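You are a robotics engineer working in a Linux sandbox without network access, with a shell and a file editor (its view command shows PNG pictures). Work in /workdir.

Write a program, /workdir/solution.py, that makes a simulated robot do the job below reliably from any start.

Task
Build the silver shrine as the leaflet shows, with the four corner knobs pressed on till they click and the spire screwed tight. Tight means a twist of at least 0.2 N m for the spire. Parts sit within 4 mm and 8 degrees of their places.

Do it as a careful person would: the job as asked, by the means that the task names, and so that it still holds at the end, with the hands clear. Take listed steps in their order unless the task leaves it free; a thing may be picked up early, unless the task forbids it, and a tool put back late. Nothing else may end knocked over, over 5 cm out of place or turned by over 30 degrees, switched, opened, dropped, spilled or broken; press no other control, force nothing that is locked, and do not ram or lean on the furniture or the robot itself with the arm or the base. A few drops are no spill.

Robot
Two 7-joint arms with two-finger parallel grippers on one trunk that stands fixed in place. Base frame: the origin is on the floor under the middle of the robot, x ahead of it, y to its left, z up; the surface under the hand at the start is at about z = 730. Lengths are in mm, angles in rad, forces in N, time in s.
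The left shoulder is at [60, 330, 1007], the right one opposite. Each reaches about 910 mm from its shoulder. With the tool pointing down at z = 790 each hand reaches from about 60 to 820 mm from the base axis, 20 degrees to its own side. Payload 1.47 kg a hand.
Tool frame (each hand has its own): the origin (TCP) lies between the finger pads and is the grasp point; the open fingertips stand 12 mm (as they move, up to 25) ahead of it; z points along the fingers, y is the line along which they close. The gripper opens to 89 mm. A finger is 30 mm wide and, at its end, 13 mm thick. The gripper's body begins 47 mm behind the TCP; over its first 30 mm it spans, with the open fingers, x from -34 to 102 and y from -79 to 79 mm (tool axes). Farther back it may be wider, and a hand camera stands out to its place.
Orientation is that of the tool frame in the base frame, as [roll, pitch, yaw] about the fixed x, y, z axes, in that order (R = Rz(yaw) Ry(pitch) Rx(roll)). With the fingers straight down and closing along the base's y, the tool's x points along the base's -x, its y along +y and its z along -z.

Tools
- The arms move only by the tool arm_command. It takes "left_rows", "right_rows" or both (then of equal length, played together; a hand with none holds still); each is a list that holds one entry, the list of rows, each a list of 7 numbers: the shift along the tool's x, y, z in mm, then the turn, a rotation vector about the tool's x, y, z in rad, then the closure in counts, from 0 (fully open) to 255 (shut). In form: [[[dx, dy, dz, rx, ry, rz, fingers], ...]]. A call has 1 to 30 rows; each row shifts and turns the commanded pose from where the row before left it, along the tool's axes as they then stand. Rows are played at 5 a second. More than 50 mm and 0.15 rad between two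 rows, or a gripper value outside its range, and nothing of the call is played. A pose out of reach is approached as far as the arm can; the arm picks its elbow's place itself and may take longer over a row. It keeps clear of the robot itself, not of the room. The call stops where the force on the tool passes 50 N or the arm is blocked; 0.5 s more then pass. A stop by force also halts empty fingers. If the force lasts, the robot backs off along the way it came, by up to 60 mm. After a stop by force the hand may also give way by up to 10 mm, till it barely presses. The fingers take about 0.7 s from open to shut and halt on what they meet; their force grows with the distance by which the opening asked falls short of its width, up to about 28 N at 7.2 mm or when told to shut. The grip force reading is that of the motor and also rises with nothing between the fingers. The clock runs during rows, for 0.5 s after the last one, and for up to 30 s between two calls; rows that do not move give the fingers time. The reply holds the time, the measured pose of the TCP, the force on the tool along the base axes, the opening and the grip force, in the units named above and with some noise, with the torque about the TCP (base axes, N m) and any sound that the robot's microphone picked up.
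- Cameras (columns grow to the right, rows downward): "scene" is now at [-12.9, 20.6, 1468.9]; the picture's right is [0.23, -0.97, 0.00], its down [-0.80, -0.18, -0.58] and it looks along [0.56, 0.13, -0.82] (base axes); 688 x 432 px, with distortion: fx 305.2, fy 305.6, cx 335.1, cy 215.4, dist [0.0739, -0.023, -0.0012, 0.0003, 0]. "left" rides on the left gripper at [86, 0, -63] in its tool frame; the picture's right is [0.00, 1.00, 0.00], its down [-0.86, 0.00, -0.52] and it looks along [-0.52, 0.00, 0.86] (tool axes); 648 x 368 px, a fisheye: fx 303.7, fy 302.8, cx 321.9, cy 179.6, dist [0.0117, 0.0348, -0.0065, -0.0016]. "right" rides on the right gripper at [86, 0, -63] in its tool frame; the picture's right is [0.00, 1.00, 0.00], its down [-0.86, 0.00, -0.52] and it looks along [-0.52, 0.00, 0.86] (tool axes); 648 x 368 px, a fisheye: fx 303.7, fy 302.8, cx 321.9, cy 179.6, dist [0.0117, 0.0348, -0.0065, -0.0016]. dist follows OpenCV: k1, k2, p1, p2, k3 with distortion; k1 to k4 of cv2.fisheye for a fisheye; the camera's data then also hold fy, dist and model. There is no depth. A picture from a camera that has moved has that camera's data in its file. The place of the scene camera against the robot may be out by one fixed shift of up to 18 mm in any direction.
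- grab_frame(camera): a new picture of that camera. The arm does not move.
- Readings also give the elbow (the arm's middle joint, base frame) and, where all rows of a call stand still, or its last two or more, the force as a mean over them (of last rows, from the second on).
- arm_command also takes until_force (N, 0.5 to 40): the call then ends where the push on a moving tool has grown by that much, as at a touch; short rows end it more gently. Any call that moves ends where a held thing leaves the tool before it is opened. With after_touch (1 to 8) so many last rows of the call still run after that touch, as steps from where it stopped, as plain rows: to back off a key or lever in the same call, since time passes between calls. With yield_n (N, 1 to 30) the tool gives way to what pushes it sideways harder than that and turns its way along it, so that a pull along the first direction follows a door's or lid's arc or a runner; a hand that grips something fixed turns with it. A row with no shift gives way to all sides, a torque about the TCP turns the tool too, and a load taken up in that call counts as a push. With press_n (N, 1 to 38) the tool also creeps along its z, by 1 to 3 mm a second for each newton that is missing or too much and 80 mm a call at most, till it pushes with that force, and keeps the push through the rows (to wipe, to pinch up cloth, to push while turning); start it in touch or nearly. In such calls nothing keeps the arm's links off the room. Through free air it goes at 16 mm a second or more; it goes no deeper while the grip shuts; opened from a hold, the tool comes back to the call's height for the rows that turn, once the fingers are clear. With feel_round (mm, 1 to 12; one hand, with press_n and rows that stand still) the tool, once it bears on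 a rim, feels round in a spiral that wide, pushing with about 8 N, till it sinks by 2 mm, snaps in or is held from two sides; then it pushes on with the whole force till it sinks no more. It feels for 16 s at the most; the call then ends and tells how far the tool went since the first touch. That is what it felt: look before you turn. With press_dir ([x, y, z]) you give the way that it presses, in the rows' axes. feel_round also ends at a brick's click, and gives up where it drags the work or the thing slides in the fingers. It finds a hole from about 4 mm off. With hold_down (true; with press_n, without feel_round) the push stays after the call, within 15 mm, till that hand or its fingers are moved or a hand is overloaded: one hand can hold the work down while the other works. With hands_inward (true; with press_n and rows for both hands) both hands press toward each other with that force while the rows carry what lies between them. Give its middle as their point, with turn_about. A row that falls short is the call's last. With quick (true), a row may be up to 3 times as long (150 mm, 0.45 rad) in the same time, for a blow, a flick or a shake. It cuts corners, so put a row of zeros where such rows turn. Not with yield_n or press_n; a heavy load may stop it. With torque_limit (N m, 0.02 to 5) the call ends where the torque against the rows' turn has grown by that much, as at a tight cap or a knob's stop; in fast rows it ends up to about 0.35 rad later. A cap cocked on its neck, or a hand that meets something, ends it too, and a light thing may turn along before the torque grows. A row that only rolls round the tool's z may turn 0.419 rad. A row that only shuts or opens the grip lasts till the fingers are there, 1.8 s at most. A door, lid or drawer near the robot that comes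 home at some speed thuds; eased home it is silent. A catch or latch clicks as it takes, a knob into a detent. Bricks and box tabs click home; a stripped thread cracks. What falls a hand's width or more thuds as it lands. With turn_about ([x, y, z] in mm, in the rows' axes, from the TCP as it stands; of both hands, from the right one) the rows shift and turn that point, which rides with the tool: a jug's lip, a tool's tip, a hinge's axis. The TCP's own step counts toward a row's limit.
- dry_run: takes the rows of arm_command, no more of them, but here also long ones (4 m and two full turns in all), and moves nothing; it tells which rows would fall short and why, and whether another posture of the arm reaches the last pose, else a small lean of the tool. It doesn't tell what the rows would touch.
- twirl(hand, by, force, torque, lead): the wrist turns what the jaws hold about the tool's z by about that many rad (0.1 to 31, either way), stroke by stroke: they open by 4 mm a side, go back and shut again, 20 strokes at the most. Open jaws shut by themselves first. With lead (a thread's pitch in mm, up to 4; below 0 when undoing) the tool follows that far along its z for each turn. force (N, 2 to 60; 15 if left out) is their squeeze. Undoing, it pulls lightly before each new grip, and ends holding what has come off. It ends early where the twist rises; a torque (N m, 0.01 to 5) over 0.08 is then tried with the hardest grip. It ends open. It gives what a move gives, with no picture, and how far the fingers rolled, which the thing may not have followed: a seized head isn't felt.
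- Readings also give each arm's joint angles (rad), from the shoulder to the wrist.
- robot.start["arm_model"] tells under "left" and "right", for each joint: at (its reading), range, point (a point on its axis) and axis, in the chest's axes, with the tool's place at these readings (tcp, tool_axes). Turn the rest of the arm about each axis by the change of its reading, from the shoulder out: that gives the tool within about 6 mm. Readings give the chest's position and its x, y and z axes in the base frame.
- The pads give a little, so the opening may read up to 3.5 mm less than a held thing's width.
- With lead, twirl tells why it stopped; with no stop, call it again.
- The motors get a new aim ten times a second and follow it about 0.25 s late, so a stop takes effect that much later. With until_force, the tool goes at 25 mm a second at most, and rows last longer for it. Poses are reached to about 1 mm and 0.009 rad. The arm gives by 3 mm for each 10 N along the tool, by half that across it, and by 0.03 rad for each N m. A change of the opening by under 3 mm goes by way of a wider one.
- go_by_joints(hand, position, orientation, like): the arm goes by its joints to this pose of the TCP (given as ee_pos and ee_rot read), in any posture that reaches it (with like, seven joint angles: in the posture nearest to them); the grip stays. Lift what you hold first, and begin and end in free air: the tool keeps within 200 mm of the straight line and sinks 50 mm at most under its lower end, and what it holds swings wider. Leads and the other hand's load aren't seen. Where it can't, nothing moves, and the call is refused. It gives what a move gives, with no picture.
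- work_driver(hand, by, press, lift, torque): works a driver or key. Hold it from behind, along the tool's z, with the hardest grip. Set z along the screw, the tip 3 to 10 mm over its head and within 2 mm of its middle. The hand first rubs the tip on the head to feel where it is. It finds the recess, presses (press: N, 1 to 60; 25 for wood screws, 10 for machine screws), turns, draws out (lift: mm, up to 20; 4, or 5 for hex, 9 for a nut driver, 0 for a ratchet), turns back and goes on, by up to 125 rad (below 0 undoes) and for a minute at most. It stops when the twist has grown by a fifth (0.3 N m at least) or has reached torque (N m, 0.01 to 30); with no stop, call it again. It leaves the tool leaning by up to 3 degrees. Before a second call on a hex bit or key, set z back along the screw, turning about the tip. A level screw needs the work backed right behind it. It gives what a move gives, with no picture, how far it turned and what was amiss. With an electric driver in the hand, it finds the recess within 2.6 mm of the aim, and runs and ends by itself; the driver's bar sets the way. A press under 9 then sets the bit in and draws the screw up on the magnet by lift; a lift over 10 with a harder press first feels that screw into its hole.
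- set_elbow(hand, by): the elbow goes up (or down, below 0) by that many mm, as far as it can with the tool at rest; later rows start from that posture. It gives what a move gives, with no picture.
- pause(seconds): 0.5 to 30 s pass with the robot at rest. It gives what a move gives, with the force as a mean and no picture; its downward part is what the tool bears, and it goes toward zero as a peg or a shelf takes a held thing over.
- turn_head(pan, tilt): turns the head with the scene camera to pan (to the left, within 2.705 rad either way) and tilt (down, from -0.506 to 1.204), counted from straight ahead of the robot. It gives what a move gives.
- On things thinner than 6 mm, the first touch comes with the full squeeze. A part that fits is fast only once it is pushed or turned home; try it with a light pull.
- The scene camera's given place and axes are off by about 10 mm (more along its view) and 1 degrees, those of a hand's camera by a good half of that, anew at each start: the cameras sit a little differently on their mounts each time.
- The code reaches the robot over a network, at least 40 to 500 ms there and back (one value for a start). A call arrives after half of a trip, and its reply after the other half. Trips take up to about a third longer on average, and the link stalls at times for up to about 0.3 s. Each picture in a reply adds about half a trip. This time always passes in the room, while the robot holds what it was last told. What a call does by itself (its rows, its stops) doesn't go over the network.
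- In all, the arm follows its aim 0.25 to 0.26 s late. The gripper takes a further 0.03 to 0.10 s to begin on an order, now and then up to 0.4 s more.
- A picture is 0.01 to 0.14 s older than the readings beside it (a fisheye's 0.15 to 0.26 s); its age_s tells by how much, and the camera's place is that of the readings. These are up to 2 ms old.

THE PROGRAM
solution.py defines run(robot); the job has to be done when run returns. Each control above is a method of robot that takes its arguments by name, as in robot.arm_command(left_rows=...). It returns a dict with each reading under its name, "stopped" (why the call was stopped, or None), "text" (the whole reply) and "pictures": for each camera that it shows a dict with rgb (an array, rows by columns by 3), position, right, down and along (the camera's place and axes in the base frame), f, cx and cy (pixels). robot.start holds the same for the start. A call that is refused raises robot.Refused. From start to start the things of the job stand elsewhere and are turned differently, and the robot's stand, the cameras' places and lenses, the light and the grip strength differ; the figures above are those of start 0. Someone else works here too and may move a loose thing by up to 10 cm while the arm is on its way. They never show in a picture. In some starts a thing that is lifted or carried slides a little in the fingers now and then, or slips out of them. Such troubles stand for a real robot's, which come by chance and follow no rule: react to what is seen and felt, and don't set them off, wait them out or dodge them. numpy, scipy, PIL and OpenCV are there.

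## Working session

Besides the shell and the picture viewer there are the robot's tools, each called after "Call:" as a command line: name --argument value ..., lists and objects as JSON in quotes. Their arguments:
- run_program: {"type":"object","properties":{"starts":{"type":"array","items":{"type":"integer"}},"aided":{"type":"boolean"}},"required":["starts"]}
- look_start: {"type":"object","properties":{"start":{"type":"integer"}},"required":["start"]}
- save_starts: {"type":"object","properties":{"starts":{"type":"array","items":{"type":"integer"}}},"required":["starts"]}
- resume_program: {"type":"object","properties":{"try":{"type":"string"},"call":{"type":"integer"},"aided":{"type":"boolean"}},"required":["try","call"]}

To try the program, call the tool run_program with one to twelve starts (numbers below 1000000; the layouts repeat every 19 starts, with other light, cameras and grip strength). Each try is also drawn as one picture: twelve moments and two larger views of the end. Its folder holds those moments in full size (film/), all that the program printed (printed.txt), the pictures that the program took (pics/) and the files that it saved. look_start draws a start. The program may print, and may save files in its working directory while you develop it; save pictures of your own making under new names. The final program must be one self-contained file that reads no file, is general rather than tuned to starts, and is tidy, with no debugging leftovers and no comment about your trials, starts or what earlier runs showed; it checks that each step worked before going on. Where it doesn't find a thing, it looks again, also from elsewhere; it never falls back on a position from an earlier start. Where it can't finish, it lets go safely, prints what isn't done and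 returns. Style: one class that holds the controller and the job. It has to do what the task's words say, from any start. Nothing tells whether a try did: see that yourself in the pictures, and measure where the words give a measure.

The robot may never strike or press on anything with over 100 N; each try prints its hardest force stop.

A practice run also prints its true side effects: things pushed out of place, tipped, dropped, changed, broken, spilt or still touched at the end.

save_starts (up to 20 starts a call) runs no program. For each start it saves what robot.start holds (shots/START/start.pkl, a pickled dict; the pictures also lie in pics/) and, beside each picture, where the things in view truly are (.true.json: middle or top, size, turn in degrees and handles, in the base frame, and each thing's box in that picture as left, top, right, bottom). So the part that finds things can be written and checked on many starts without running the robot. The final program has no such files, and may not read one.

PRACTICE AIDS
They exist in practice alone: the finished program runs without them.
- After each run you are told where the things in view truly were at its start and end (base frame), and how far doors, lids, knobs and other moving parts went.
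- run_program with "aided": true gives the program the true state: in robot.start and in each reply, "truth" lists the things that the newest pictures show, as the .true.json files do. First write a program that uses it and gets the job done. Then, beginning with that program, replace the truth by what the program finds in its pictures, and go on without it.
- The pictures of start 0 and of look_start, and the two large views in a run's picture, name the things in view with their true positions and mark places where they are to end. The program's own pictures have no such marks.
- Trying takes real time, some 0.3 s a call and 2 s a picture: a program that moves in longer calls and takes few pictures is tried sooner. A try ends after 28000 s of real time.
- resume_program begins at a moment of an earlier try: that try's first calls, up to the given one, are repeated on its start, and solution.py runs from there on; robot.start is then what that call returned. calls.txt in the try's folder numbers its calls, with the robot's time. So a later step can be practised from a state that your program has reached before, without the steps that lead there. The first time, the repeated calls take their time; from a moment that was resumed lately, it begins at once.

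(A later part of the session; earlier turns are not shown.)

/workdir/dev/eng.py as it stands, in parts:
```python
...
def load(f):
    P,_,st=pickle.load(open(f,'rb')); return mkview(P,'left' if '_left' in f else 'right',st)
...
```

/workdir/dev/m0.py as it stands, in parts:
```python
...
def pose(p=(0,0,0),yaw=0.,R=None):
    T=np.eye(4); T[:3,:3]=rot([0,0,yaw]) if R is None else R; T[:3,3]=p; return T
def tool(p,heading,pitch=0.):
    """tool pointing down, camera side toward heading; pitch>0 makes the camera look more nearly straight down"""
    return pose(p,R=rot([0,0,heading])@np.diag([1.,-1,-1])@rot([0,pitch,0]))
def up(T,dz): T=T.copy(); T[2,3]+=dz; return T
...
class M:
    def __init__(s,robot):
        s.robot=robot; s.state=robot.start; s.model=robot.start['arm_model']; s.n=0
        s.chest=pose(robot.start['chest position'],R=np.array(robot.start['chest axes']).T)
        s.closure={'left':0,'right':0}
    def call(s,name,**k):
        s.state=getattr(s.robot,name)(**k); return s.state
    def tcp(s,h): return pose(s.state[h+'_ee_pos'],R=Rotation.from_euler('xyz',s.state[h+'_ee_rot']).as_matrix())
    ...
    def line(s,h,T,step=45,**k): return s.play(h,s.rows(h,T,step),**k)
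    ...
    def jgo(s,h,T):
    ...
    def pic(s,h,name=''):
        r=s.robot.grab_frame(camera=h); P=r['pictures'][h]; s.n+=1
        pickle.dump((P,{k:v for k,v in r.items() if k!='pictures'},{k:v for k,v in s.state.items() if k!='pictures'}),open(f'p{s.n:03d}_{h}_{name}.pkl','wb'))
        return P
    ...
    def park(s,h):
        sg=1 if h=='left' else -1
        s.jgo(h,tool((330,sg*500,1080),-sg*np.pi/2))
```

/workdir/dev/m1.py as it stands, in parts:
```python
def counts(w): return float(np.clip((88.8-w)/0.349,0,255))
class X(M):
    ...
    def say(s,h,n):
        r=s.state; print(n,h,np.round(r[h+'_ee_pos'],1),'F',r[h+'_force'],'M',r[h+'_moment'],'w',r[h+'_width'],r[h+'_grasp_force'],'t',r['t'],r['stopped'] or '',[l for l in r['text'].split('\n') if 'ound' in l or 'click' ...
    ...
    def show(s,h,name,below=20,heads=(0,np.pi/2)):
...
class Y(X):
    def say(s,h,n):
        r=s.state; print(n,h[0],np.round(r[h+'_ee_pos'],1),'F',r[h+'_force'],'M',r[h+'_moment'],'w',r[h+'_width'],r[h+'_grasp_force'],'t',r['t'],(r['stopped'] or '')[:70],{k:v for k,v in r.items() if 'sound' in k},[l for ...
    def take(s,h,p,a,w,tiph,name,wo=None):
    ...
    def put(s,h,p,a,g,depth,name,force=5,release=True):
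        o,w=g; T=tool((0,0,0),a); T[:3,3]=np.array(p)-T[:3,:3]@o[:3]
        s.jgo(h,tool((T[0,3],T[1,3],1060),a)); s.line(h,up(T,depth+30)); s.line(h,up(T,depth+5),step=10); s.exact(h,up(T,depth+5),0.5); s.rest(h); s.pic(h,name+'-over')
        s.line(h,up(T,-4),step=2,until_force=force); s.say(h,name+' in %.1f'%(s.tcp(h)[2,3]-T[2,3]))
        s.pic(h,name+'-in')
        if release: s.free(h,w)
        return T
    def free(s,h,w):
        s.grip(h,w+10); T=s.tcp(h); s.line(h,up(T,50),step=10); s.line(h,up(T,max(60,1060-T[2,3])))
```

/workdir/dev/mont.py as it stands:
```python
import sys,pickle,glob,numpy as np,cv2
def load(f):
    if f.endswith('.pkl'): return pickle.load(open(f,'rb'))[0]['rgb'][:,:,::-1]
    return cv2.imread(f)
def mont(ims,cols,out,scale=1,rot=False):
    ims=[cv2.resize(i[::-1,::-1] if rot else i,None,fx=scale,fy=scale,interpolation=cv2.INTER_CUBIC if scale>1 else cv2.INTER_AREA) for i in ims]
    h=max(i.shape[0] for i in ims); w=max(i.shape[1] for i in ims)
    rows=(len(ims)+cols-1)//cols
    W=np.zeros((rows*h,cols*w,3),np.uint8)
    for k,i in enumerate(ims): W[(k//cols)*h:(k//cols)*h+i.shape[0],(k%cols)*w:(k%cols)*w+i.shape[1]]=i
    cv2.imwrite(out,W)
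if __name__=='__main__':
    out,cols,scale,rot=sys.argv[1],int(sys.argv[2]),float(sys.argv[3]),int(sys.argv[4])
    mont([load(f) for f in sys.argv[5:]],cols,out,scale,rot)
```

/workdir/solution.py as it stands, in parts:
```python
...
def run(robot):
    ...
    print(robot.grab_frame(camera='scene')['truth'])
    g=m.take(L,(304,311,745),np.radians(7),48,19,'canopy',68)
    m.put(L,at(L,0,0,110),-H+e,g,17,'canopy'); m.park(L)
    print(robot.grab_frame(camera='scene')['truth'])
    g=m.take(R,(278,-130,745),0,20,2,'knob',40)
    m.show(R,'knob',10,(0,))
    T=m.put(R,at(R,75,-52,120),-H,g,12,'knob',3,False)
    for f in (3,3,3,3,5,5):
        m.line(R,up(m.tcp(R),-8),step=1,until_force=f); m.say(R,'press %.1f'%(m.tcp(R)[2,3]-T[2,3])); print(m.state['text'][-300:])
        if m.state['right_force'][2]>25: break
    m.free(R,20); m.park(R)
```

Call:
run_program --starts '[15]' --aided true

```text
start 15: the program ran to its end; ended at 486 s after 377 calls; force stops 0; side effects: sh canopy is still touched; picture: runs/009_start15/film.png
truly, at the start (base frame, mm): shrine platform middle [342.0, 111.0, 763.0], turned -90.0 degrees; pillar middle [514.0, -43.0, 820.0], turned -90.0 degrees; pillar middle [515.0, -98.0, 820.0], turned -90.0 degrees; pillar middle [515.0, -153.0, 820.0], turned -90.0 degrees; pillar middle [515.0, -208.0, 820.0], turned -90.0 degrees; railing middle [334.0, -74.0, 772.0], turned -90.0 degrees; railing middle [335.0, -184.0, 772.0], turned -90.0 degrees; red arch middle [524.0, 67.0, 802.0], turned -90.0 degrees; lotus seat middle [472.0, 327.0, 768.0], turned -90.0 degrees; velvet cushion middle [538.0, 230.0, 754.0], turned 63.0 degrees; little vase middle [471.0, 165.0, 769.0], turned -90.0 degrees; little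 vase middle [525.0, 165.0, 769.0], turned -90.0 degrees; canopy middle [304.0, 311.0, 788.0], turned -173.0 degrees; shrine dome middle [462.0, 422.0, 766.0], turned -90.0 degrees; gable middle [414.0, -73.0, 778.0], turned -90.0 degrees; gable middle [415.0, -183.0, 778.0], turned -90.0 degrees
truly, at the end (base frame, mm): shrine platform middle [342.0, 112.0, 763.0], turned -90.0 degrees; pillar middle [405.0, 187.0, 836.0], turned 0.0 degrees; pillar middle [301.0, 187.0, 836.0], turned 0.0 degrees; pillar middle [405.0, 37.0, 836.0], turned 1.0 degrees; pillar middle [301.0, 37.0, 836.0], turned 0.0 degrees; railing middle [353.0, 187.0, 788.0], turned -180.0 degrees; railing middle [353.0, 37.0, 788.0], turned -180.0 degrees; red arch middle [406.0, 112.0, 818.0], turned -90.0 degrees; lotus seat middle [362.0, 112.0, 788.0], turned 89.0 degrees; velvet cushion middle [361.0, 111.0, 810.0], turned -116.0 degrees; little vase middle [311.0, 148.0, 791.0], turned 90.0 degrees; little vase middle [312.0, 76.0, 791.0], turned 91.0 degrees; canopy middle [327.0, 364.0, 788.0], turned -174.0 degrees; shrine dome middle [462.0, 422.0, 766.0], turned -90.0 degrees; gable middle [414.0, -73.0, 778.0], turned -90.0 degrees; gable middle [415.0, -183.0, 778.0], turned -90.0 degrees
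[0.03, -0.03, 0.0] w 19.0 28.2 t 465.0 stopped in row 12 (right hand): the force on the tool changed by as mu {} []
[{'name': 'shrine platform', 'centre': [342.0, 112.0, 763.0], 'size': [190.0, 172.0, 36.0], 'yaw': -90.0, 'tilt': 0, 'foot_top_z': [745.0, 781.0]}, {'name': 'pillar', 'centre': [405.0, 187.0, 836.0], 'size': [19.0, 19.0, 140.0], 'yaw': 0.0, 'tilt': 0, 'foot_top_z': [766.0, 906.0]}, {'name': 'pillar', 'centre': [301.0, 187.0, 836.0], 'size': [19.0, 19.0, 140.0], 'yaw': 0.0, 'tilt': 0, 'foot_top_z': [766.0, 906.0]}, {'name': 'pillar', 'centre': [405.0, 37.0, 836.0], 'size': [19.0, 19.0, 140.0], 'yaw': 1.0, 'tilt': 0, 'foot_top_z': [766.0, 906.0]}, {'name': 'pillar', 'centre': [301.0, 37.0, 836.0], 'size': [19.0, 19.0, 140.0], 'yaw': 0.0, 'tilt': 0, 'foot_top_z': [766.0, 906.0]}, {'name': 'railing', 'centre': [353.0, 187.0, 788.0], 'size': [78.0, 4.0, 44.0], 'yaw': -180.0, 'tilt': 0, 'foot_top_z': [766.0, 810.0]}, {'name': 'railing', 'centre': [353.0, 37.0, 788.0], 'size': [78.0, 4.0, 44.0], 'yaw': -180.0, 'tilt': 0, 'foot_top_z': [766.0, 810.0]}, {'name': 'red arch', 'centre': [406.0, 112.0, 818.0], 'size': [104.0, 4.0, 105.0], 'yaw': -90.0, 'tilt': 0, 'foot_top_z': [766.0, 871.0]}, {'name': 'lotus seat', 'centre': [362.0, 112.0, 788.0], 'size': [56.0, 56.0, 38.0], 'yaw': 89.0, 'tilt': 0, 'foot_top_z': [769.0, 807.0]}, {'name': 'velvet cushion', 'centre': [361.0, 111.0, 810.0], 'size': [45.0, 45.0, 18.0], 'yaw': -116.0, 'tilt': 0, 'foot_top_z': [801.0, 819.0]}, {'name': 'little vase', 'centre': [311.0, 148.0, 791.0], 'size': [22.0, 22.0, 41.0], 'yaw': 90.0, 'tilt': 0, 'foot_top_z': [771.0, 812.0]}, {'name': 'little vase', 'centre': [312.0, 76.0, 791.0], 'size': [22.0, 22.0, 41.0], 'yaw': 91.0, 'tilt': 0, 'foot_top_z': [771.0, 812.0]}, {'name': 'canopy', 'centre':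 [304.0, 311.0, 788.0], 'size': [180.0, 134.0, 86.0], 'yaw': -173.0, 'tilt': 0, 'foot_top_z': [745.0, 830.0]}, {'name': 'shrine dome', 'centre': [462.0, 422.0, 766.0], 'size': [56.0, 56.0, 42.0], 'yaw': -90.0, 'tilt': 0, 'foot_top_z': [745.0, 787.0]}, {'name': 'gable', 'centre': [414.0, -73.0, 778.0], 'size': [80.0, 4.0, 48.0], 'yaw': -90.0, 'tilt': 0, 'foot_top_z': [753.0, 802.0]}, {'name': 'gable', 'centre': [415.0, -183.0, 778.0], 'size': [80.0, 4.0, 48.0], 'yaw': -90.0, 'tilt': 0, 'foot_top_z': [753.0, 802.0]}]
canopy BLOCKED l [303.9 311.2 799.9] F [-0.6, 0.7, 1.8] M [0.03, -0.04, 0.03] w 68.1 0.3 t 485.5 stopped in row 4 (left hand): the force on the tool changed by as much {} []
```

```bash
cd /workdir && cat runs/009_start15/printed.txt | cut -c1-150; tail -12 runs/009_start15/calls.txt | cut -c1-200;  python3 dev/mont.py /tmp/a.png 3 1 0 runs/009_start15/*canopy-hover.pkl runs/009_start15/*rail-side.pkl runs/009_start15/*cushion-in.pkl runs/009_start15/*pillar-over.pkl
```

```text
arch shut r [524.   67.3 839.9] F [-0.3, -0.6, -0.7] M [0.01, 0.0, 0.0] w 4.2 25.6 t 26.3  {} []
arch lifted r [524.1  67.3 864.5] F [0.1, -0.4, -1.2] M [0.01, -0.03, -0.02] w 4.2 25.5 t 28.1  {} []
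arch in 1.5 r [405.8 112.1 856. ] F [-0.6, 0.1, 0.2] M [0.02, 0.03, -0.01] w 4.2 25.8 t 44.5 stopped in row 13 (right hand): the force on the tool cha
seat shut l [472.  326.3 784.6] F [-1.1, -0.5, 0.8] M [0.02, 0.02, -0.02] w 55.6 28.0 t 71.8  {} []
seat lifted l [471.3 326.7 809.3] F [-0.5, 0.7, -0.6] M [0.0, 0.01, 0.01] w 55.6 27.8 t 73.6  {} []
seat in 9.5 l [361.6 113.3 814.3] F [1.1, -1.0, 0.2] M [-0.04, -0.02, 0.0] w 55.6 28.0 t 87.4 stopped in row 7 (left hand): the force on the tool chan
cushion shut l [538.1 230.1 776. ] F [0.4, -0.2, 0.2] M [-0.02, -0.02, 0.0] w 44.9 27.4 t 112.7  {} []
cushion lifted l [538.  230.  799.6] F [-0.6, 0.6, 0.1] M [-0.04, -0.06, 0.0] w 44.9 27.8 t 114.5  {} []
cushion in -2.1 l [360.7 111.1 832.1] F [0.1, -0.3, 0.9] M [0.01, 0.0, -0.03] w 44.9 28.0 t 130.0 stopped in row 8 (left hand): the force on the tool 
vase shut l [471.  164.6 788. ] F [-0.8, 0.2, -0.4] M [0.0, 0.01, 0.05] w 21.0 27.9 t 150.2  {} []
vase lifted l [471.5 165.7 814. ] F [-0.1, -0.2, -1.2] M [0.0, -0.01, -0.03] w 21.0 28.0 t 152.1  {} []
vase in 1.8 l [311.2 147.9 810.1] F [0.7, 0.5, -0.9] M [-0.03, -0.02, 0.01] w 21.0 28.0 t 168.7 stopped in row 9 (left hand): the force on the tool ch
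vase shut l [525.4 165.  788.4] F [0.6, -0.5, 0.4] M [-0.01, 0.02, 0.0] w 21.4 28.1 t 189.2  {} []
vase lifted l [524.7 164.4 813.6] F [0.1, -0.2, 0.3] M [-0.01, 0.02, -0.02] w 21.4 28.1 t 191.0  {} []
vase in 1.6 l [311.7  75.7 810.1] F [-1.0, -1.2, 0.9] M [-0.01, 0.0, -0.01] w 21.4 28.2 t 208.0 stopped in row 9 (left hand): the force on the tool ch
rail shut r [335.2 -74.4 794.2] F [-0.3, -0.3, 0.5] M [0.0, 0.03, -0.03] w 3.9 25.9 t 236.2  {} []
rail lifted r [333.  -73.2 820. ] F [-0.7, 0.1, 0.1] M [-0.03, 0.0, -0.05] w 3.9 25.9 t 238.0  {} []
rail in -2.8 r [353.  186.3 810. ] F [-0.7, -1.3, 3.0] M [-0.03, -0.09, 0.01] w 3.9 25.5 t 257.5  {} []
rail shut r [ 334.6 -183.7  794.3] F [0.3, -0.2, 0.0] M [0.0, 0.0, -0.02] w 4.0 25.5 t 280.4  {} []
rail lifted r [ 334.7 -184.2  820.6] F [-0.1, 0.0, -1.2] M [0.0, -0.05, -0.02] w 4.0 26.1 t 282.3  {} []
rail in -1.7 r [353.1  36.7 810.3] F [0.9, -0.5, 0.4] M [0.01, -0.08, 0.0] w 4.0 25.5 t 315.6 stopped in row 11 (right hand): the force on the tool ch
pillar shut r [515.1 -42.9 876.2] F [0.9, -0.1, 0.1] M [-0.01, 0.0, 0.0] w 18.8 27.7 t 338.5  {} []
pillar lifted r [514.6 -42.1 901.4] F [-0.3, 0.0, -0.8] M [0.04, 0.02, 0.04] w 18.8 28.4 t 340.3  {} []
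pillar in -0.9 r [406.1 187.3 892. ] F [-0.5, 0.1, 0.1] M [0.08, 0.02, 0.02] w 18.8 27.2 t 353.8 stopped in row 12 (right hand): the force on the tool
pillar shut r [515.1 -97.2 876.2] F [-1.1, -0.9, 0.2] M [-0.02, -0.02, -0.01] w 19.0 28.0 t 373.4  {} []
pillar lifted r [515.3 -98.4 900.1] F [0.8, 0.1, -0.7] M [0.0, -0.01, -0.01] w 19.0 28.3 t 375.3  {} []
pillar in -0.6 r [300.2 186.4 892.2] F [0.7, 0.0, 0.0] M [-0.04, -0.02, 0.02] w 19.0 27.7 t 390.6 stopped in row 11 (right hand): the force on the too
pillar shut r [ 514.9 -153.4  876.5] F [-0.3, -0.3, -0.5] M [0.0, -0.01, -0.01] w 18.9 27.2 t 408.8  {} []
pillar lifted r [ 514.9 -152.7  900.4] F [0.9, -0.8, -0.8] M [-0.02, 0.01, -0.01] w 18.9 27.6 t 410.8  {} []
pillar in -0.7 r [406.3  36.5 892.4] F [0.3, 0.1, 0.9] M [0.01, -0.01, -0.02] w 18.9 28.2 t 426.2 stopped in row 12 (right hand): the force on the too
pillar shut r [ 514.6 -207.2  875.9] F [0.1, 0.3, 0.3] M [0.02, 0.0, 0.0] w 19.0 28.2 t 446.4  {} []
pillar lifted r [ 515.2 -208.3  901.9] F [0.6, -0.7, -0.7] M [-0.04, 0.02, -0.02] w 19.0 27.5 t 448.2  {} []
pillar in -0.7 r [300.5  35.5 891.7] F [0.9, 0.7, 0.9] M [0.03, -0.03, 0.0] w 19.0 28.2 t 465.0 stopped in row 12 (right hand): the force on the tool 
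[{'name': 'shrine platform', 'centre': [342.0, 112.0, 763.0], 'size': [190.0, 172.0, 36.0], 'yaw': -90.0, 'tilt': 0, 'foot_top_z': [745.0, 781.0]}, {'
canopy BLOCKED l [303.9 311.2 799.9] F [-0.6, 0.7, 1.8] M [0.03, -0.04, 0.03] w 68.1 0.3 t 485.5 stopped in row 4 (left hand): the force on the tool c
366 467.1 s arm_command
367 468.7 s arm_command
368 469.9 s arm_command
369 474.3 s go_by_joints
370 474.4 s grab_frame
371 477.9 s go_by_joints
372 478.9 s arm_command
373 479.8 s arm_command
374 481.6 s arm_command
375 482.4 s arm_command
376 482.6 s grab_frame
377 485.5 s arm_command
```

View /tmp/a.png

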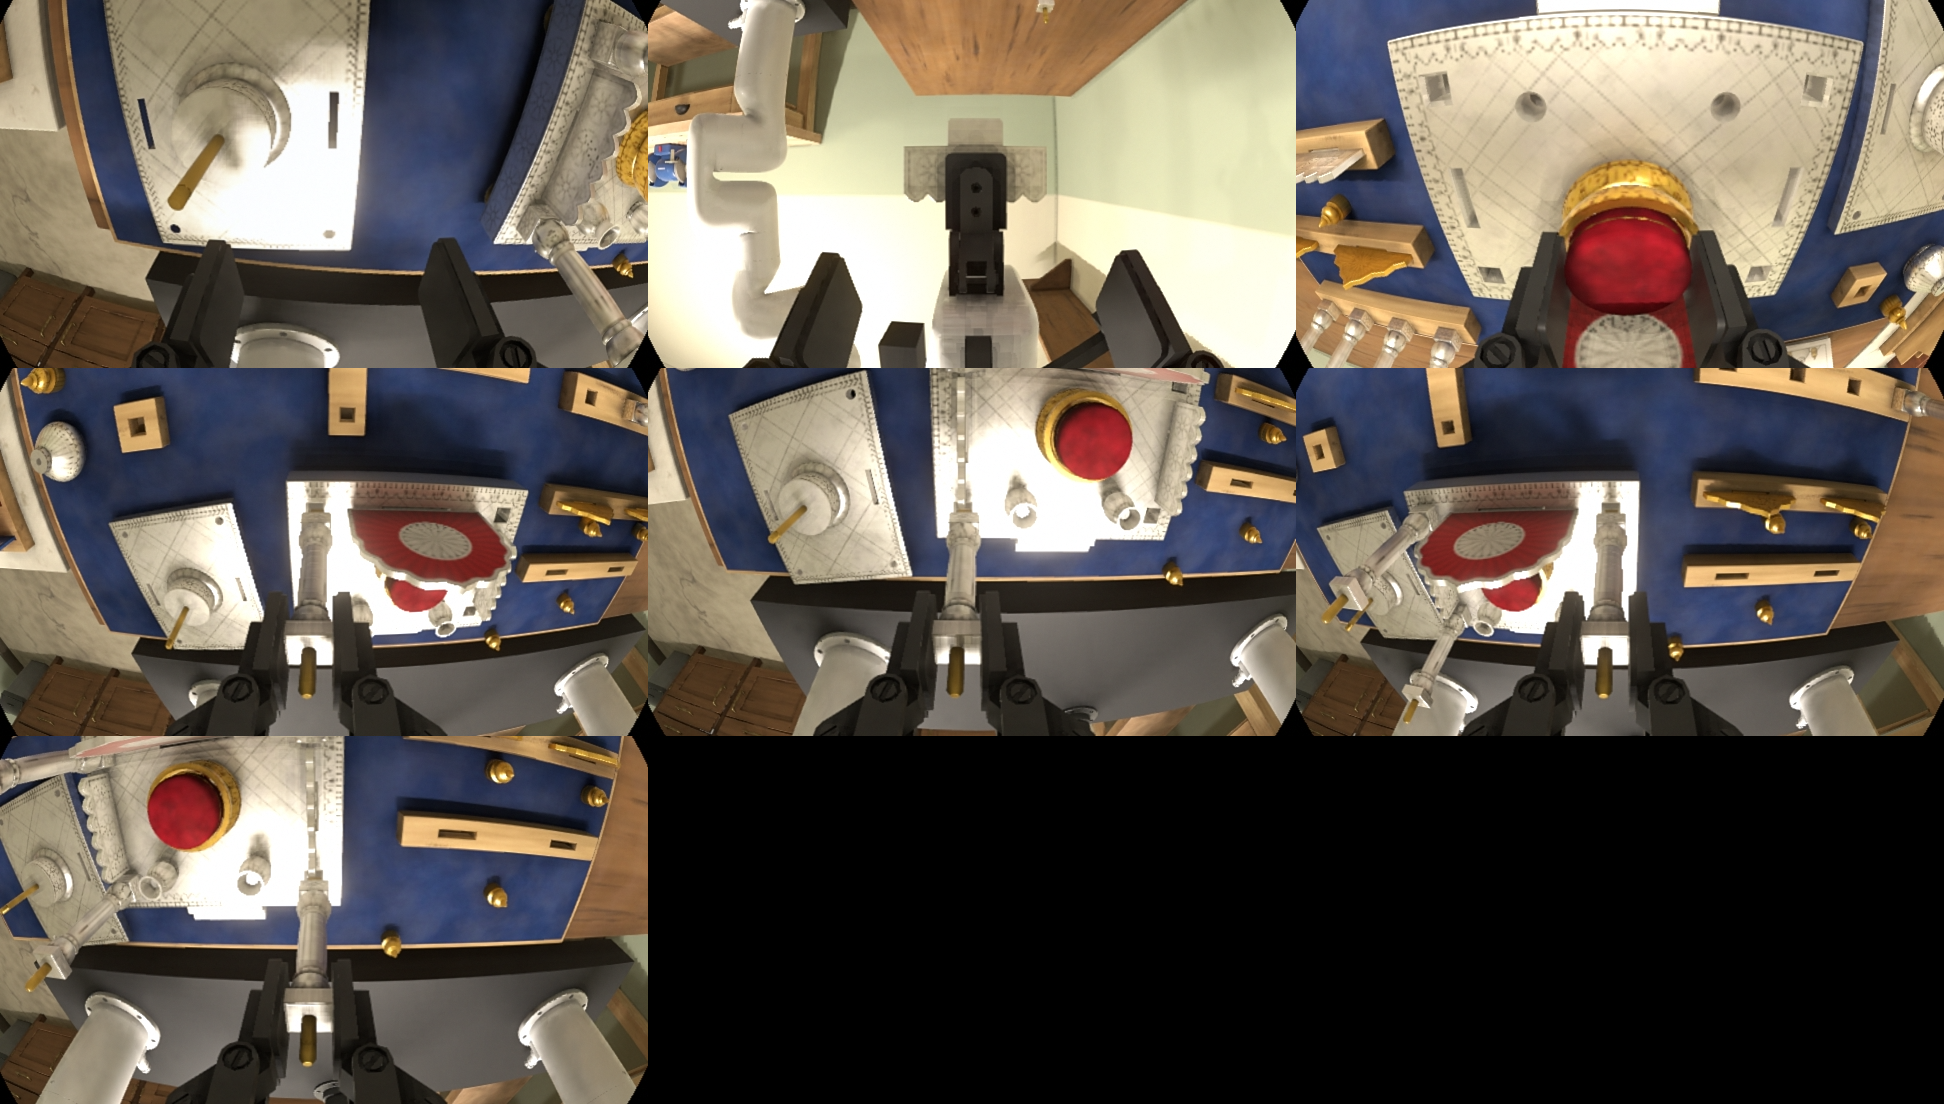

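```bash
cd /workdir && cat > dev/e3.py <<'E'
def run(robot):
    st=pickle.load(open('/workdir/shots/15/start.pkl','rb')) if 0 else None
    print(robot.start.keys())
    robot.start.setdefault('arm_model',MODEL)
    m=Y(robot)
    T0=pose((342,111,781),np.radians(-90))@pose((0,11,0))
    P={'left':T0@pose((-1.13,.21,-.57),.0061),'right':T0@pose((-.16,.04,-1.44),.0063)}
    at=lambda h,x,y,z=0:(P[h]@[x,y,z,1])[:3]
    H=np.pi/2; e=0.0062; L,R='left','right'
    m.jgo(L,tool((304,311,1050),0.1)); m.line(L,tool((304,311,900),0.1))
    c=[t for t in robot.grab_frame(camera='left')['truth'] if t['name']=='canopy'][0]; print(c)
    g=m.take(L,(*c['centre'][:2],745),np.radians(c['yaw']+180),48,19,'canopy',68)
    m.put(L,at(L,0,0,108),-H+e,g,18,'canopy'); m.park(L)
    print([t for t in robot.grab_frame(camera='scene')['truth'] if t['name'] in ('canopy','pillar')])
    g=m.take(R,(278,-130,745),0,20,2,'knob',40)
    m.show(R,'knob',10,(0,))
    T=m.put(R,at(R,75,-52,118),-H,g,12,'knob',3,False)
    for f in (3,3,5,5,8,8,12):
        m.line(R,up(m.tcp(R),-8),step=1,until_force=f); m.say(R,'press %.1f'%(m.tcp(R)[2,3]-T[2,3])); print(m.state['text'][:200],m.state['text'][-200:])
        if m.state['right_force'][2]>25: break
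    m.pic(R,'knob-pressed')
    m.free(R,20); m.park(R)
E
python3 -c "
import pickle
print('MODEL=',pickle.load(open('shots/15/start.pkl','rb'))['arm_model'])" > dev/model15.py
cat dev/m0.py dev/m1.py dev/model15.py dev/e3.py > solution.py
```

```text
(no output)
```

Call:
resume_program --try "009_start15" --call 369 --aided true

```text
start 15: the program ran to its end; ended at 601 s after 91 calls; force stops 0; side effects: none; picture: runs/010_start15/film.png
truly, at the start (base frame, mm): shrine platform middle [342.0, 111.0, 763.0], turned -90.0 degrees; pillar middle [514.0, -43.0, 820.0], turned -90.0 degrees; pillar middle [515.0, -98.0, 820.0], turned -90.0 degrees; pillar middle [515.0, -153.0, 820.0], turned -90.0 degrees; pillar middle [515.0, -208.0, 820.0], turned -90.0 degrees; railing middle [334.0, -74.0, 772.0], turned -90.0 degrees; railing middle [335.0, -184.0, 772.0], turned -90.0 degrees; red arch middle [524.0, 67.0, 802.0], turned -90.0 degrees; lotus seat middle [472.0, 327.0, 768.0], turned -90.0 degrees; velvet cushion middle [538.0, 230.0, 754.0], turned 63.0 degrees; little vase middle [471.0, 165.0, 769.0], turned -90.0 degrees; little vase middle [525.0, 165.0, 769.0], turned -90.0 degrees; canopy middle [304.0, 311.0, 788.0], turned -173.0 degrees; shrine dome middle [462.0, 422.0, 766.0], turned -90.0 degrees; gable middle [414.0, -73.0, 778.0], turned -90.0 degrees; gable middle [415.0, -183.0, 778.0], turned -90.0 degrees
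truly, at the end (base frame, mm): shrine platform middle [342.0, 112.0, 763.0], turned -90.0 degrees; pillar middle [301.0, 186.0, 836.0], turned 0.0 degrees; pillar middle [302.0, 37.0, 836.0], turned 0.0 degrees; railing middle [353.0, 187.0, 788.0], turned -180.0 degrees; lotus seat middle [361.0, 112.0, 788.0], turned 89.0 degrees; little vase middle [311.0, 148.0, 791.0], turned 91.0 degrees; little vase middle [312.0, 76.0, 791.0], turned 91.0 degrees; canopy middle [354.0, 112.0, 929.0], turned 90.0 degrees; shrine dome middle [462.0, 422.0, 766.0], turned -90.0 degrees; gable middle [414.0, -73.0, 778.0], turned -90.0 degrees; gable middle [415.0, -183.0, 778.0], turned -90.0 degrees; corner knob middle [300.0, -78.0, 760.0], turned 0.0 degrees; corner knob middle [383.0, -217.0, 760.0], turned -25.0 degrees; corner knob middle [387.0, -107.0, 760.0], turned -179.0 degrees; corner knob middle [224.0, -34.0, 760.0], turned -11.0 degrees; spire middle [530.0, 421.0, 766.0], turned 65.0 degrees
ft_joint angles: , 1.0]]
head pan, tilt: [0.265, 1.038]
stopped in row 5 (right hand): the force on the tool changed by as much as was asked; the commanded pose now lies on the row's line, as far along as the tool got
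press 5.4 r [301.2  35.1 930.2] F [-0.3, -0.8, 0.7] M [0.01, -0.02, -0.01] w 0.1 22.4 t 583.5 stopped in row 4 (right hand): the force on the tool changed by as muc {} []
t: 583.5
left_ee_pos: [330.5, 500.3, 1079.9]
left_ee_rot: [-3.14, 0.002, -1.571]
left_force: [-0.1, 0.0, 0.9]
left_moment: [0.0, 0.02, 0.05]
left_width: 88.8
left_grasp_force: 0.1
left_joint angles: [ , 1.0]]
head pan, tilt: [0.265, 1.038]
stopped in row 4 (right hand): the force on the tool changed by as much as was asked; the commanded pose now lies on the row's line, as far along as the tool got
press 5.4 r [302.1  35.4 930.2] F [0.2, -0.2, 0.1] M [0.01, -0.01, 0.0] w 0.1 22.2 t 585.6 stopped in row 7 (right hand): the force on the tool changed by as muc {} []
t: 585.6
left_ee_pos: [330.5, 500.3, 1079.9]
left_ee_rot: [-3.14, 0.002, -1.571]
left_force: [0.1, 0.1, -0.1]
left_moment: [0.01, -0.04, -0.01]
left_width: 88.8
left_grasp_force: 0.1
left_joint angles , 1.0]]
head pan, tilt: [0.265, 1.038]
stopped in row 7 (right hand): the force on the tool changed by as much as was asked; the commanded pose now lies on the row's line, as far along as the tool got
press 5.4 r [301.9  35.4 930.2] F [-0.4, 0.1, 0.5] M [0.02, 0.03, 0.03] w 0.1 21.8 t 587.5 stopped in row 6 (right hand): the force on the tool changed by as muc {} []
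t: 587.5
left_ee_pos: [330.5, 500.3, 1079.9]
left_ee_rot: [-3.14, 0.002, -1.571]
left_force: [0.3, 0.7, -0.3]
left_moment: [0.02, 0.01, -0.01]
left_width: 88.8
left_grasp_force: 0.0
left_joint angles: , 1.0]]
head pan, tilt: [0.265, 1.038]
stopped in row 6 (right hand): the force on the tool changed by as much as was asked; the commanded pose now lies on the row's line, as far along as the tool got
press 5.5 r [302.2  35.8 930.3] F [-0.6, 0.0, 0.8] M [0.0, 0.02, 0.04] w 0.1 22.2 t 590.0 stopped in row 8 (right hand): the force on the tool changed by as muc {} []
t: 590.0
left_ee_pos: [330.5, 500.3, 1079.9]
left_ee_rot: [-3.14, 0.002, -1.571]
left_force: [-0.4, 0.2, 0.4]
left_moment: [-0.01, 0.01, -0.02]
left_width: 88.8
left_grasp_force: 0.1
left_joint angles , 1.0]]
head pan, tilt: [0.265, 1.038]
stopped in row 8 (right hand): the force on the tool changed by as much as was asked; the commanded pose now lies on the row's line, as far along as the tool got
```

```bash
cd /workdir && cat runs/010_start15/printed.txt | cut -c1-900 | head -14; ls runs/010_start15/*.pkl; python3 dev/mont.py /tmp/a.png 3 1 0 runs/010_start15/*canopy-{hover,over,in}.pkl runs/010_start15/*knob-{hover,shut,over}.pkl; python3 -c "
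import pickle,glob
for f in sorted(glob.glob('runs/010_start15/*.pkl')):
    print(f,[(t['name'],t['centre'],t['size']) for t in pickle.load(open(f,'rb'))[1]['truth'] if t['name'] in ('corner knob','spire','canopy')])
" | cut -c1-420 | sed -n '1p;6,7p'
```

```text
dict_keys(['stopped', 'text', 't', 'left_ee_pos', 'left_ee_rot', 'left_force', 'left_moment', 'left_width', 'left_grasp_force', 'left_joint angles', 'left_elbow', 'right_ee_pos', 'right_ee_rot', 'right_force', 'right_moment', 'right_width', 'right_grasp_force', 'right_joint angles', 'right_elbow', 'chest position', 'chest axes', 'head pan, tilt', 'truth', 'pictures', 'arm_model'])
{'name': 'canopy', 'centre': [304.0, 311.0, 788.0], 'size': [180.0, 134.0, 86.0], 'yaw': -173.0, 'tilt': 0, 'foot_top_z': [745.0, 830.0]}
canopy shut l [303.5 311.3 786.7] F [-0.6, -0.7, -0.5] M [-0.18, -0.1, -0.02] w 48.1 28.2 t 500.8  {} []
canopy lifted l [304.  311.1 811.7] F [-0.5, 0.0, -3.7] M [-0.02, -0.02, -0.01] w 48.1 27.5 t 502.6  {} []
canopy in -2.3 l [355.3 112.1 927.7] F [-0.8, 0.5, 0.5] M [-0.08, -0.16, -0.01] w 48.1 27.9 t 518.4  {} []
[{'name': 'pillar', 'centre': [405.0, 187.0, 836.0], 'size': [19.0, 19.0, 140.0], 'yaw': 0.0, 'tilt': 0, 'foot_top_z': [766.0, 906.0]}, {'name': 'pillar', 'centre': [301.0, 186.0, 836.0], 'size': [19.0, 19.0, 140.0], 'yaw': 0.0, 'tilt': 0, 'foot_top_z': [766.0, 906.0]}, {'name': 'pillar', 'centre': [405.0, 37.0, 836.0], 'size': [19.0, 19.0, 140.0], 'yaw': 0.0, 'tilt': 0, 'foot_top_z': [766.0, 906.0]}, {'name': 'pillar', 'centre': [301.0, 37.0, 836.0], 'size': [19.0, 19.0, 140.0], 'yaw': 0.0, 'tilt': 0, 'foot_top_z': [766.0, 906.0]}, {'name': 'canopy', 'centre': [354.0, 112.0, 929.0], 'size': [180.0, 134.0, 86.0], 'yaw': 90.0, 'tilt': 0, 'foot_top_z': [886.0, 972.0]}]
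knob shut r [ 278.5 -130.4  772.2] F [-1.0, 0.4, 0.3] M [0.0, 0.0, 0.01] w 0.1 23.1 t 544.8  {} []
knob lifted r [ 277.3 -130.4  798.1] F [0.0, 1.0, 0.5] M [0.02, 0.01, -0.02] w 0.1 22.6 t 546.6  {} []
knob in 5.4 r [301.6  35.2 930.2] F [-0.1, -0.5, 0.2] M [0.02, -0.01, 0.0] w 0.1 22.0 t 577.5 stopped in row 9 (right hand): the force on the tool changed by as muc {} []
press 5.4 r [301.7  35.  930.2] F [0.6, -0.2, 1.0] M [0.04, 0.01, 0.02] w 0.1 22.2 t 579.1 stopped in row 4 (right hand): the force on the tool changed by as muc {} []
t: 579.1
left_ee_pos: [330.5, 500.3, 1079.9]
left_ee_rot: [-3.14, 0.002, -1.571]
left_force: [-0.4, -0.1, 0.0]
runs/010_start15/p001_left_canopy-hover.pkl
runs/010_start15/p002_left_canopy-shut.pkl
runs/010_start15/p003_left_canopy-held.pkl
runs/010_start15/p004_left_canopy-over.pkl
runs/010_start15/p005_left_canopy-in.pkl
runs/010_start15/p006_right_knob-hover.pkl
runs/010_start15/p007_right_knob-shut.pkl
runs/010_start15/p008_right_knob-held.pkl
runs/010_start15/p009_left_knob-side.pkl
runs/010_start15/p010_right_knob-over.pkl
runs/010_start15/p011_right_knob-in.pkl
runs/010_start15/p012_right_knob-pressed.pkl
runs/010_start15/p001_left_canopy-hover.pkl [('canopy', [304.0, 311.0, 788.0], [180.0, 134.0, 86.0])]
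runs/010_start15/p006_right_knob-hover.pkl [('canopy', [354.0, 112.0, 929.0], [180.0, 134.0, 86.0]), ('corner knob', [300.0, -78.0, 760.0], [18.0, 18.0, 30.0]), ('corner knob', [383.0, -217.0, 760.0], [18.0, 18.0, 30.0]), ('corner knob', [387.0, -107.0, 760.0], [18.0, 18.0, 30.0])]
runs/010_start15/p007_right_knob-shut.pkl [('canopy', [354.0, 112.0, 929.0], [180.0, 134.0, 86.0]), ('corner knob', [300.0, -78.0, 760.0], [18.0, 18.0, 30.0]), ('corner knob', [383.0, -217.0, 760.0], [18.0, 18.0, 30.0]), ('corner knob', [387.0, -107.0, 760.0], [18.0, 18.0, 30.0]), ('corner knob', [224.0, -34.0, 760.0], [18.0, 18.0, 30.0])]
```

View /tmp/a.png

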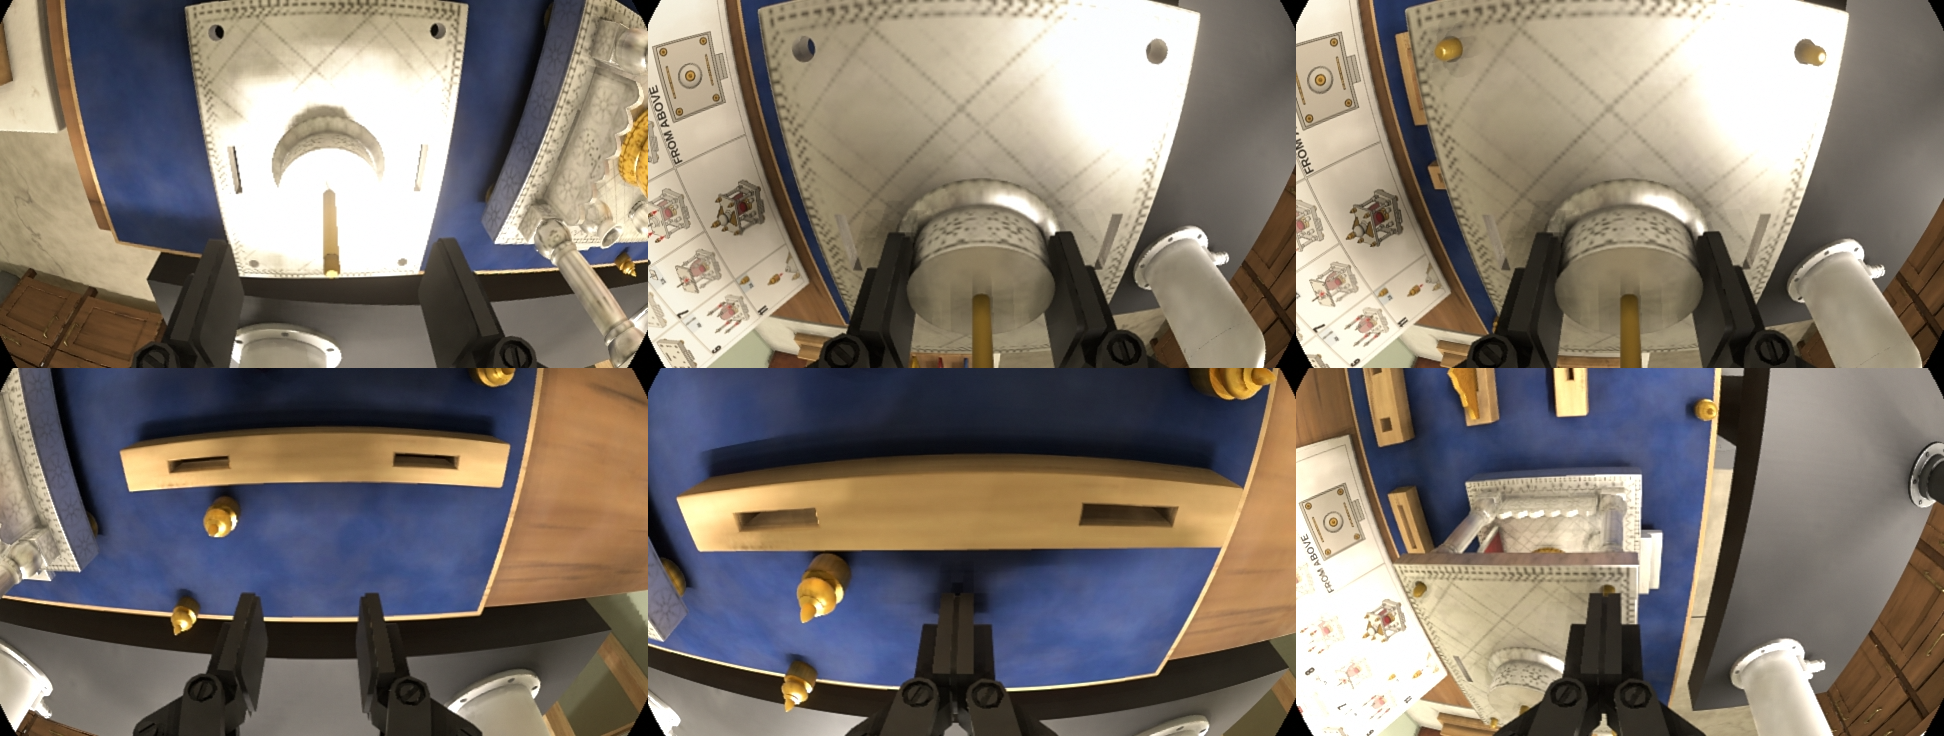

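```bash
cd /workdir && grep -n "" runs/010_start15/calls.txt | sed -n '1,3p;365,410p' | tr '\n' ';'; cat > dev/e4.py <<'E'
def run(robot):
    m=Y(robot)
    T0=pose((342,111,781),np.radians(-90))@pose((0,11,0))
    P={'left':T0@pose((-1.13,.21,-.57),.0061),'right':T0@pose((-.16,.04,-1.44),.0063)}
    at=lambda h,x,y,z=0:(P[h]@[x,y,z,1])[:3]
    H=np.pi/2; e=0.0062; L,R='left','right'
    def knob(p,a,x,y,b,show=False):
        g=m.take(R,(*p,745),a,18,2,'knob',30)
        if show: m.show(R,'knob',10,(0,))
        T=m.put(R,at(R,x,y,116),b,g,12,'knob',3,False)
        for f in (3,5,8,12,16):
            m.line(R,up(m.tcp(R),-10),step=1,until_force=f); m.say(R,'press %d %.1f'%(f,m.tcp(R)[2,3]-T[2,3])); print(m.state['text'].split('head pan')[1][:300])
        m.pic(R,'knob-pressed')
        m.line(R,up(m.tcp(R),4),step=1,until_force=3); m.say(R,'pull %.1f'%(m.tcp(R)[2,3]-T[2,3]))
        m.free(R,18)
    knob((300,-78),np.pi-0.1,75,-52,-H,True)
    m.park(R)
    g=m.take(R,(415,-183,765),-H,4,13,'gable'); m.put(R,at(R,0,-55,116),-H+e,g,12,'gable'); m.park(R)
    g=m.take(L,(462,422,745),0,56,4,'dome'); m.put(L,at(L,0,0,141),0,g,52,'dome')
    g=m.take(L,(530,421,745),0,26,2,'spire'); T=m.put(L,at(L,0,0,183),0.,g,14,'spire',4,False)
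    for i in range(4):
        m.call('twirl',hand=L,by=12,force=20,torque=0.3,lead=1.5); m.say(L,'twirl %.1f'%(m.tcp(L)[2,3]-T[2,3])); print(m.state['text'].split('head pan')[1][:600]); m.pic(L,'twirl')
        if 'twist' in m.state['text'] or m.state['stopped']: break
    m.closure[L]=counts(40); m.free(L,30); m.park(L)
E
cat dev/m0.py dev/m1.py dev/e4.py > solution.py
```

```text
1:1 6.2 s go_by_joints;2:2 9.0 s go_by_joints;3:3 12.0 s go_by_joints;365:365 471.1 s arm_command;366:366 472.0 s arm_command;367:367 473.6 s arm_command;368:368 474.8 s arm_command;369:369 479.1 s go_by_joints;370:370 482.6 s go_by_joints;371:371 484.0 s arm_command;372:372 484.2 s grab_frame;373:373 485.6 s go_by_joints;374:374 486.7 s arm_command;375:375 487.5 s arm_command;376:376 489.1 s arm_command;377:377 490.0 s arm_command;378:378 490.9 s arm_command;379:379 491.7 s arm_command;380:380 491.8 s grab_frame;381:381 494.6 s arm_command;382:382 495.6 s arm_command;383:383 496.5 s arm_command;384:384 497.3 s arm_command;385:385 498.2 s arm_command;386:386 499.9 s arm_command;387:387 500.8 s arm_command;388:388 500.9 s grab_frame;389:389 502.6 s arm_command;390:390 504.5 s arm_command;391:391 505.5 s arm_command;392:392 505.7 s grab_frame;393:393 507.8 s go_by_joints;394:394 509.0 s arm_command;395:395 510.2 s arm_command;396:396 511.1 s arm_command;397:397 511.9 s arm_command;398:398 512.8 s arm_command;399:399 513.7 s arm_command;400:400 514.7 s arm_command;401:401 514.8 s grab_frame;402:402 518.4 s arm_command;403:403 518.5 s grab_frame;404:404 520.0 s arm_command;405:405 520.9 s arm_command;406:406 522.5 s arm_command;407:407 523.6 s arm_command;408:408 525.9 s go_by_joints;409:409 526.1 s grab_frame;410:410 530.2 s go_by_joints;
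```

Call:
resume_program --try "010_start15" --call 460 --aided true

```text
start 15: the program ran to its end; ended at 950 s after 157 calls; force stops 0; side effects: none; picture: runs/011_start15/film.png
truly, at the start (base frame, mm): shrine platform middle [342.0, 111.0, 763.0], turned -90.0 degrees; pillar middle [514.0, -43.0, 820.0], turned -90.0 degrees; pillar middle [515.0, -98.0, 820.0], turned -90.0 degrees; pillar middle [515.0, -153.0, 820.0], turned -90.0 degrees; pillar middle [515.0, -208.0, 820.0], turned -90.0 degrees; railing middle [334.0, -74.0, 772.0], turned -90.0 degrees; railing middle [335.0, -184.0, 772.0], turned -90.0 degrees; red arch middle [524.0, 67.0, 802.0], turned -90.0 degrees; lotus seat middle [472.0, 327.0, 768.0], turned -90.0 degrees; velvet cushion middle [538.0, 230.0, 754.0], turned 63.0 degrees; little vase middle [471.0, 165.0, 769.0], turned -90.0 degrees; little vase middle [525.0, 165.0, 769.0], turned -90.0 degrees; canopy middle [304.0, 311.0, 788.0], turned -173.0 degrees; shrine dome middle [462.0, 422.0, 766.0], turned -90.0 degrees; gable middle [414.0, -73.0, 778.0], turned -90.0 degrees; gable middle [415.0, -183.0, 778.0], turned -90.0 degrees
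truly, at the end (base frame, mm): shrine platform middle [342.0, 112.0, 763.0], turned -90.0 degrees; pillar middle [404.0, 188.0, 836.0], turned 0.0 degrees; pillar middle [301.0, 187.0, 836.0], turned 3.0 degrees; pillar middle [301.0, 37.0, 836.0], turned -1.0 degrees; railing middle [353.0, 187.0, 788.0], turned -180.0 degrees; lotus seat middle [361.0, 112.0, 788.0], turned 89.0 degrees; little vase middle [311.0, 148.0, 791.0], turned 91.0 degrees; little vase middle [312.0, 76.0, 791.0], turned 91.0 degrees; canopy middle [354.0, 113.0, 929.0], turned 90.0 degrees; shrine dome middle [353.0, 112.0, 943.0], turned -89.0 degrees; gable middle [414.0, -73.0, 778.0], turned -90.0 degrees; gable middle [301.0, 112.0, 911.0], turned -89.0 degrees; corner knob middle [301.0, 37.0, 914.0], turned 89.0 degrees; corner knob middle [383.0, -217.0, 760.0], turned -25.0 degrees; corner knob middle [387.0, -107.0, 760.0], turned -179.0 degrees; corner knob middle [224.0, -34.0, 760.0], turned -11.0 degrees
he row's line, as far along as the tool got
press 12 1.8 r [301.8  35.7 924.6] F [0.0, 1.3, 0.0] M [0.01, -0.07, 0.0] w 18.0 28.3 t 659.9 stopped in row 10 (right hand): the force on the tool changed by as mu {} []
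, tilt: [0.265, 1.038]
stopped in row 10 (right hand): the force on the tool changed by as much as was asked; the commanded pose now lies on the row's line, as far along as the tool got
press 16 1.8 r [302.4  37.4 924.6] F [-1.1, -1.5, 14.2] M [-0.06, 0.02, 0.01] w 18.0 28.1 t 662.5  {} []
, tilt: [0.265, 1.038]
pull 1.7 r [302.4  37.  924.5] F [-0.6, -0.6, 9.5] M [-0.01, 0.01, 0.01] w 18.0 27.8 t 664.2  {} []
gable shut r [ 415.  -182.6  802.5] F [-0.4, 0.2, 0.5] M [0.02, 0.0, 0.01] w 3.8 25.3 t 693.5  {} []
gable lifted r [ 415.8 -184.   827.3] F [0.6, -0.2, -0.3] M [0.02, -0.03, 0.02] w 3.8 25.8 t 695.3  {} []
gable in 14.0 r [297.8 112.  947.2] F [-0.2, -0.7, 0.5] M [0.02, 0.03, -0.01] w 3.8 25.5 t 710.4 stopped in row 5 (right hand): the force on the tool changed by as muc {} []
dome shut l [461.6 421.3 771.4] F [0.1, 0.3, -0.2] M [-0.02, -0.03, -0.02] w 55.9 28.3 t 738.4  {} []
dome lifted l [461.1 422.6 794.4] F [-0.5, -0.8, -1.0] M [-0.02, -0.04, -0.01] w 55.9 27.4 t 740.2  {} []
dome in 0.8 l [352.7 111.7 948.4] F [-0.2, 0.5, 0.5] M [0.03, -0.05, 0.03] w 55.9 28.3 t 757.8 stopped in row 30 (left hand): the force on the tool changed by as muc {} []
spire shut l [529.8 420.9 771.8] F [0.4, -0.1, -0.4] M [0.0, -0.02, 0.0] w 25.3 28.0 t 779.1  {} []
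spire lifted l [529.6 420.8 796.6] F [0.1, -0.6, -0.2] M [0.0, 0.01, 0.02] w 25.3 27.8 t 780.9  {} []
spire in 6.0 l [353.7 111.  996.3] F [-0.2, 0.9, 0.4] M [-0.07, -0.01, 0.02] w 25.3 28.3 t 792.7 stopped in row 9 (left hand): the force on the tool changed by as much {} []
twirl 4.7 l [353.6 111.9 995. ] F [-0.1, -0.6, -0.4] M [0.0, 0.0, -0.01] w 38.5 0.1 t 833.6  {} []
, tilt: [0.265, 1.038]
fingers rolled: 12.008
strokes: 5
twirl 3.4 l [353.  111.2 993.7] F [0.2, -0.5, -0.3] M [-0.02, -0.01, 0.02] w 38.5 0.0 t 883.5  {} []
, tilt: [0.265, 1.038]
fingers rolled: 12.008
strokes: 6
twirl 2.1 l [353.5 111.4 992.4] F [0.9, -0.6, -0.7] M [0.02, 0.0, -0.02] w 38.5 0.1 t 933.7  {} []
, tilt: [0.265, 1.038]
fingers rolled: 12.008
strokes: 6
twirl 2.8 l [353.9 110.1 993.1] F [-0.6, 0.4, 3.1] M [-0.03, 0.0, 0.19] w 25.9 27.6 t 941.7 it has come off its thread and is still held {} []
, tilt: [0.265, 1.038]
heard: pop
fingers rolled: 2.967
strokes: 2
stopped: it has come off its thread and is still held
```

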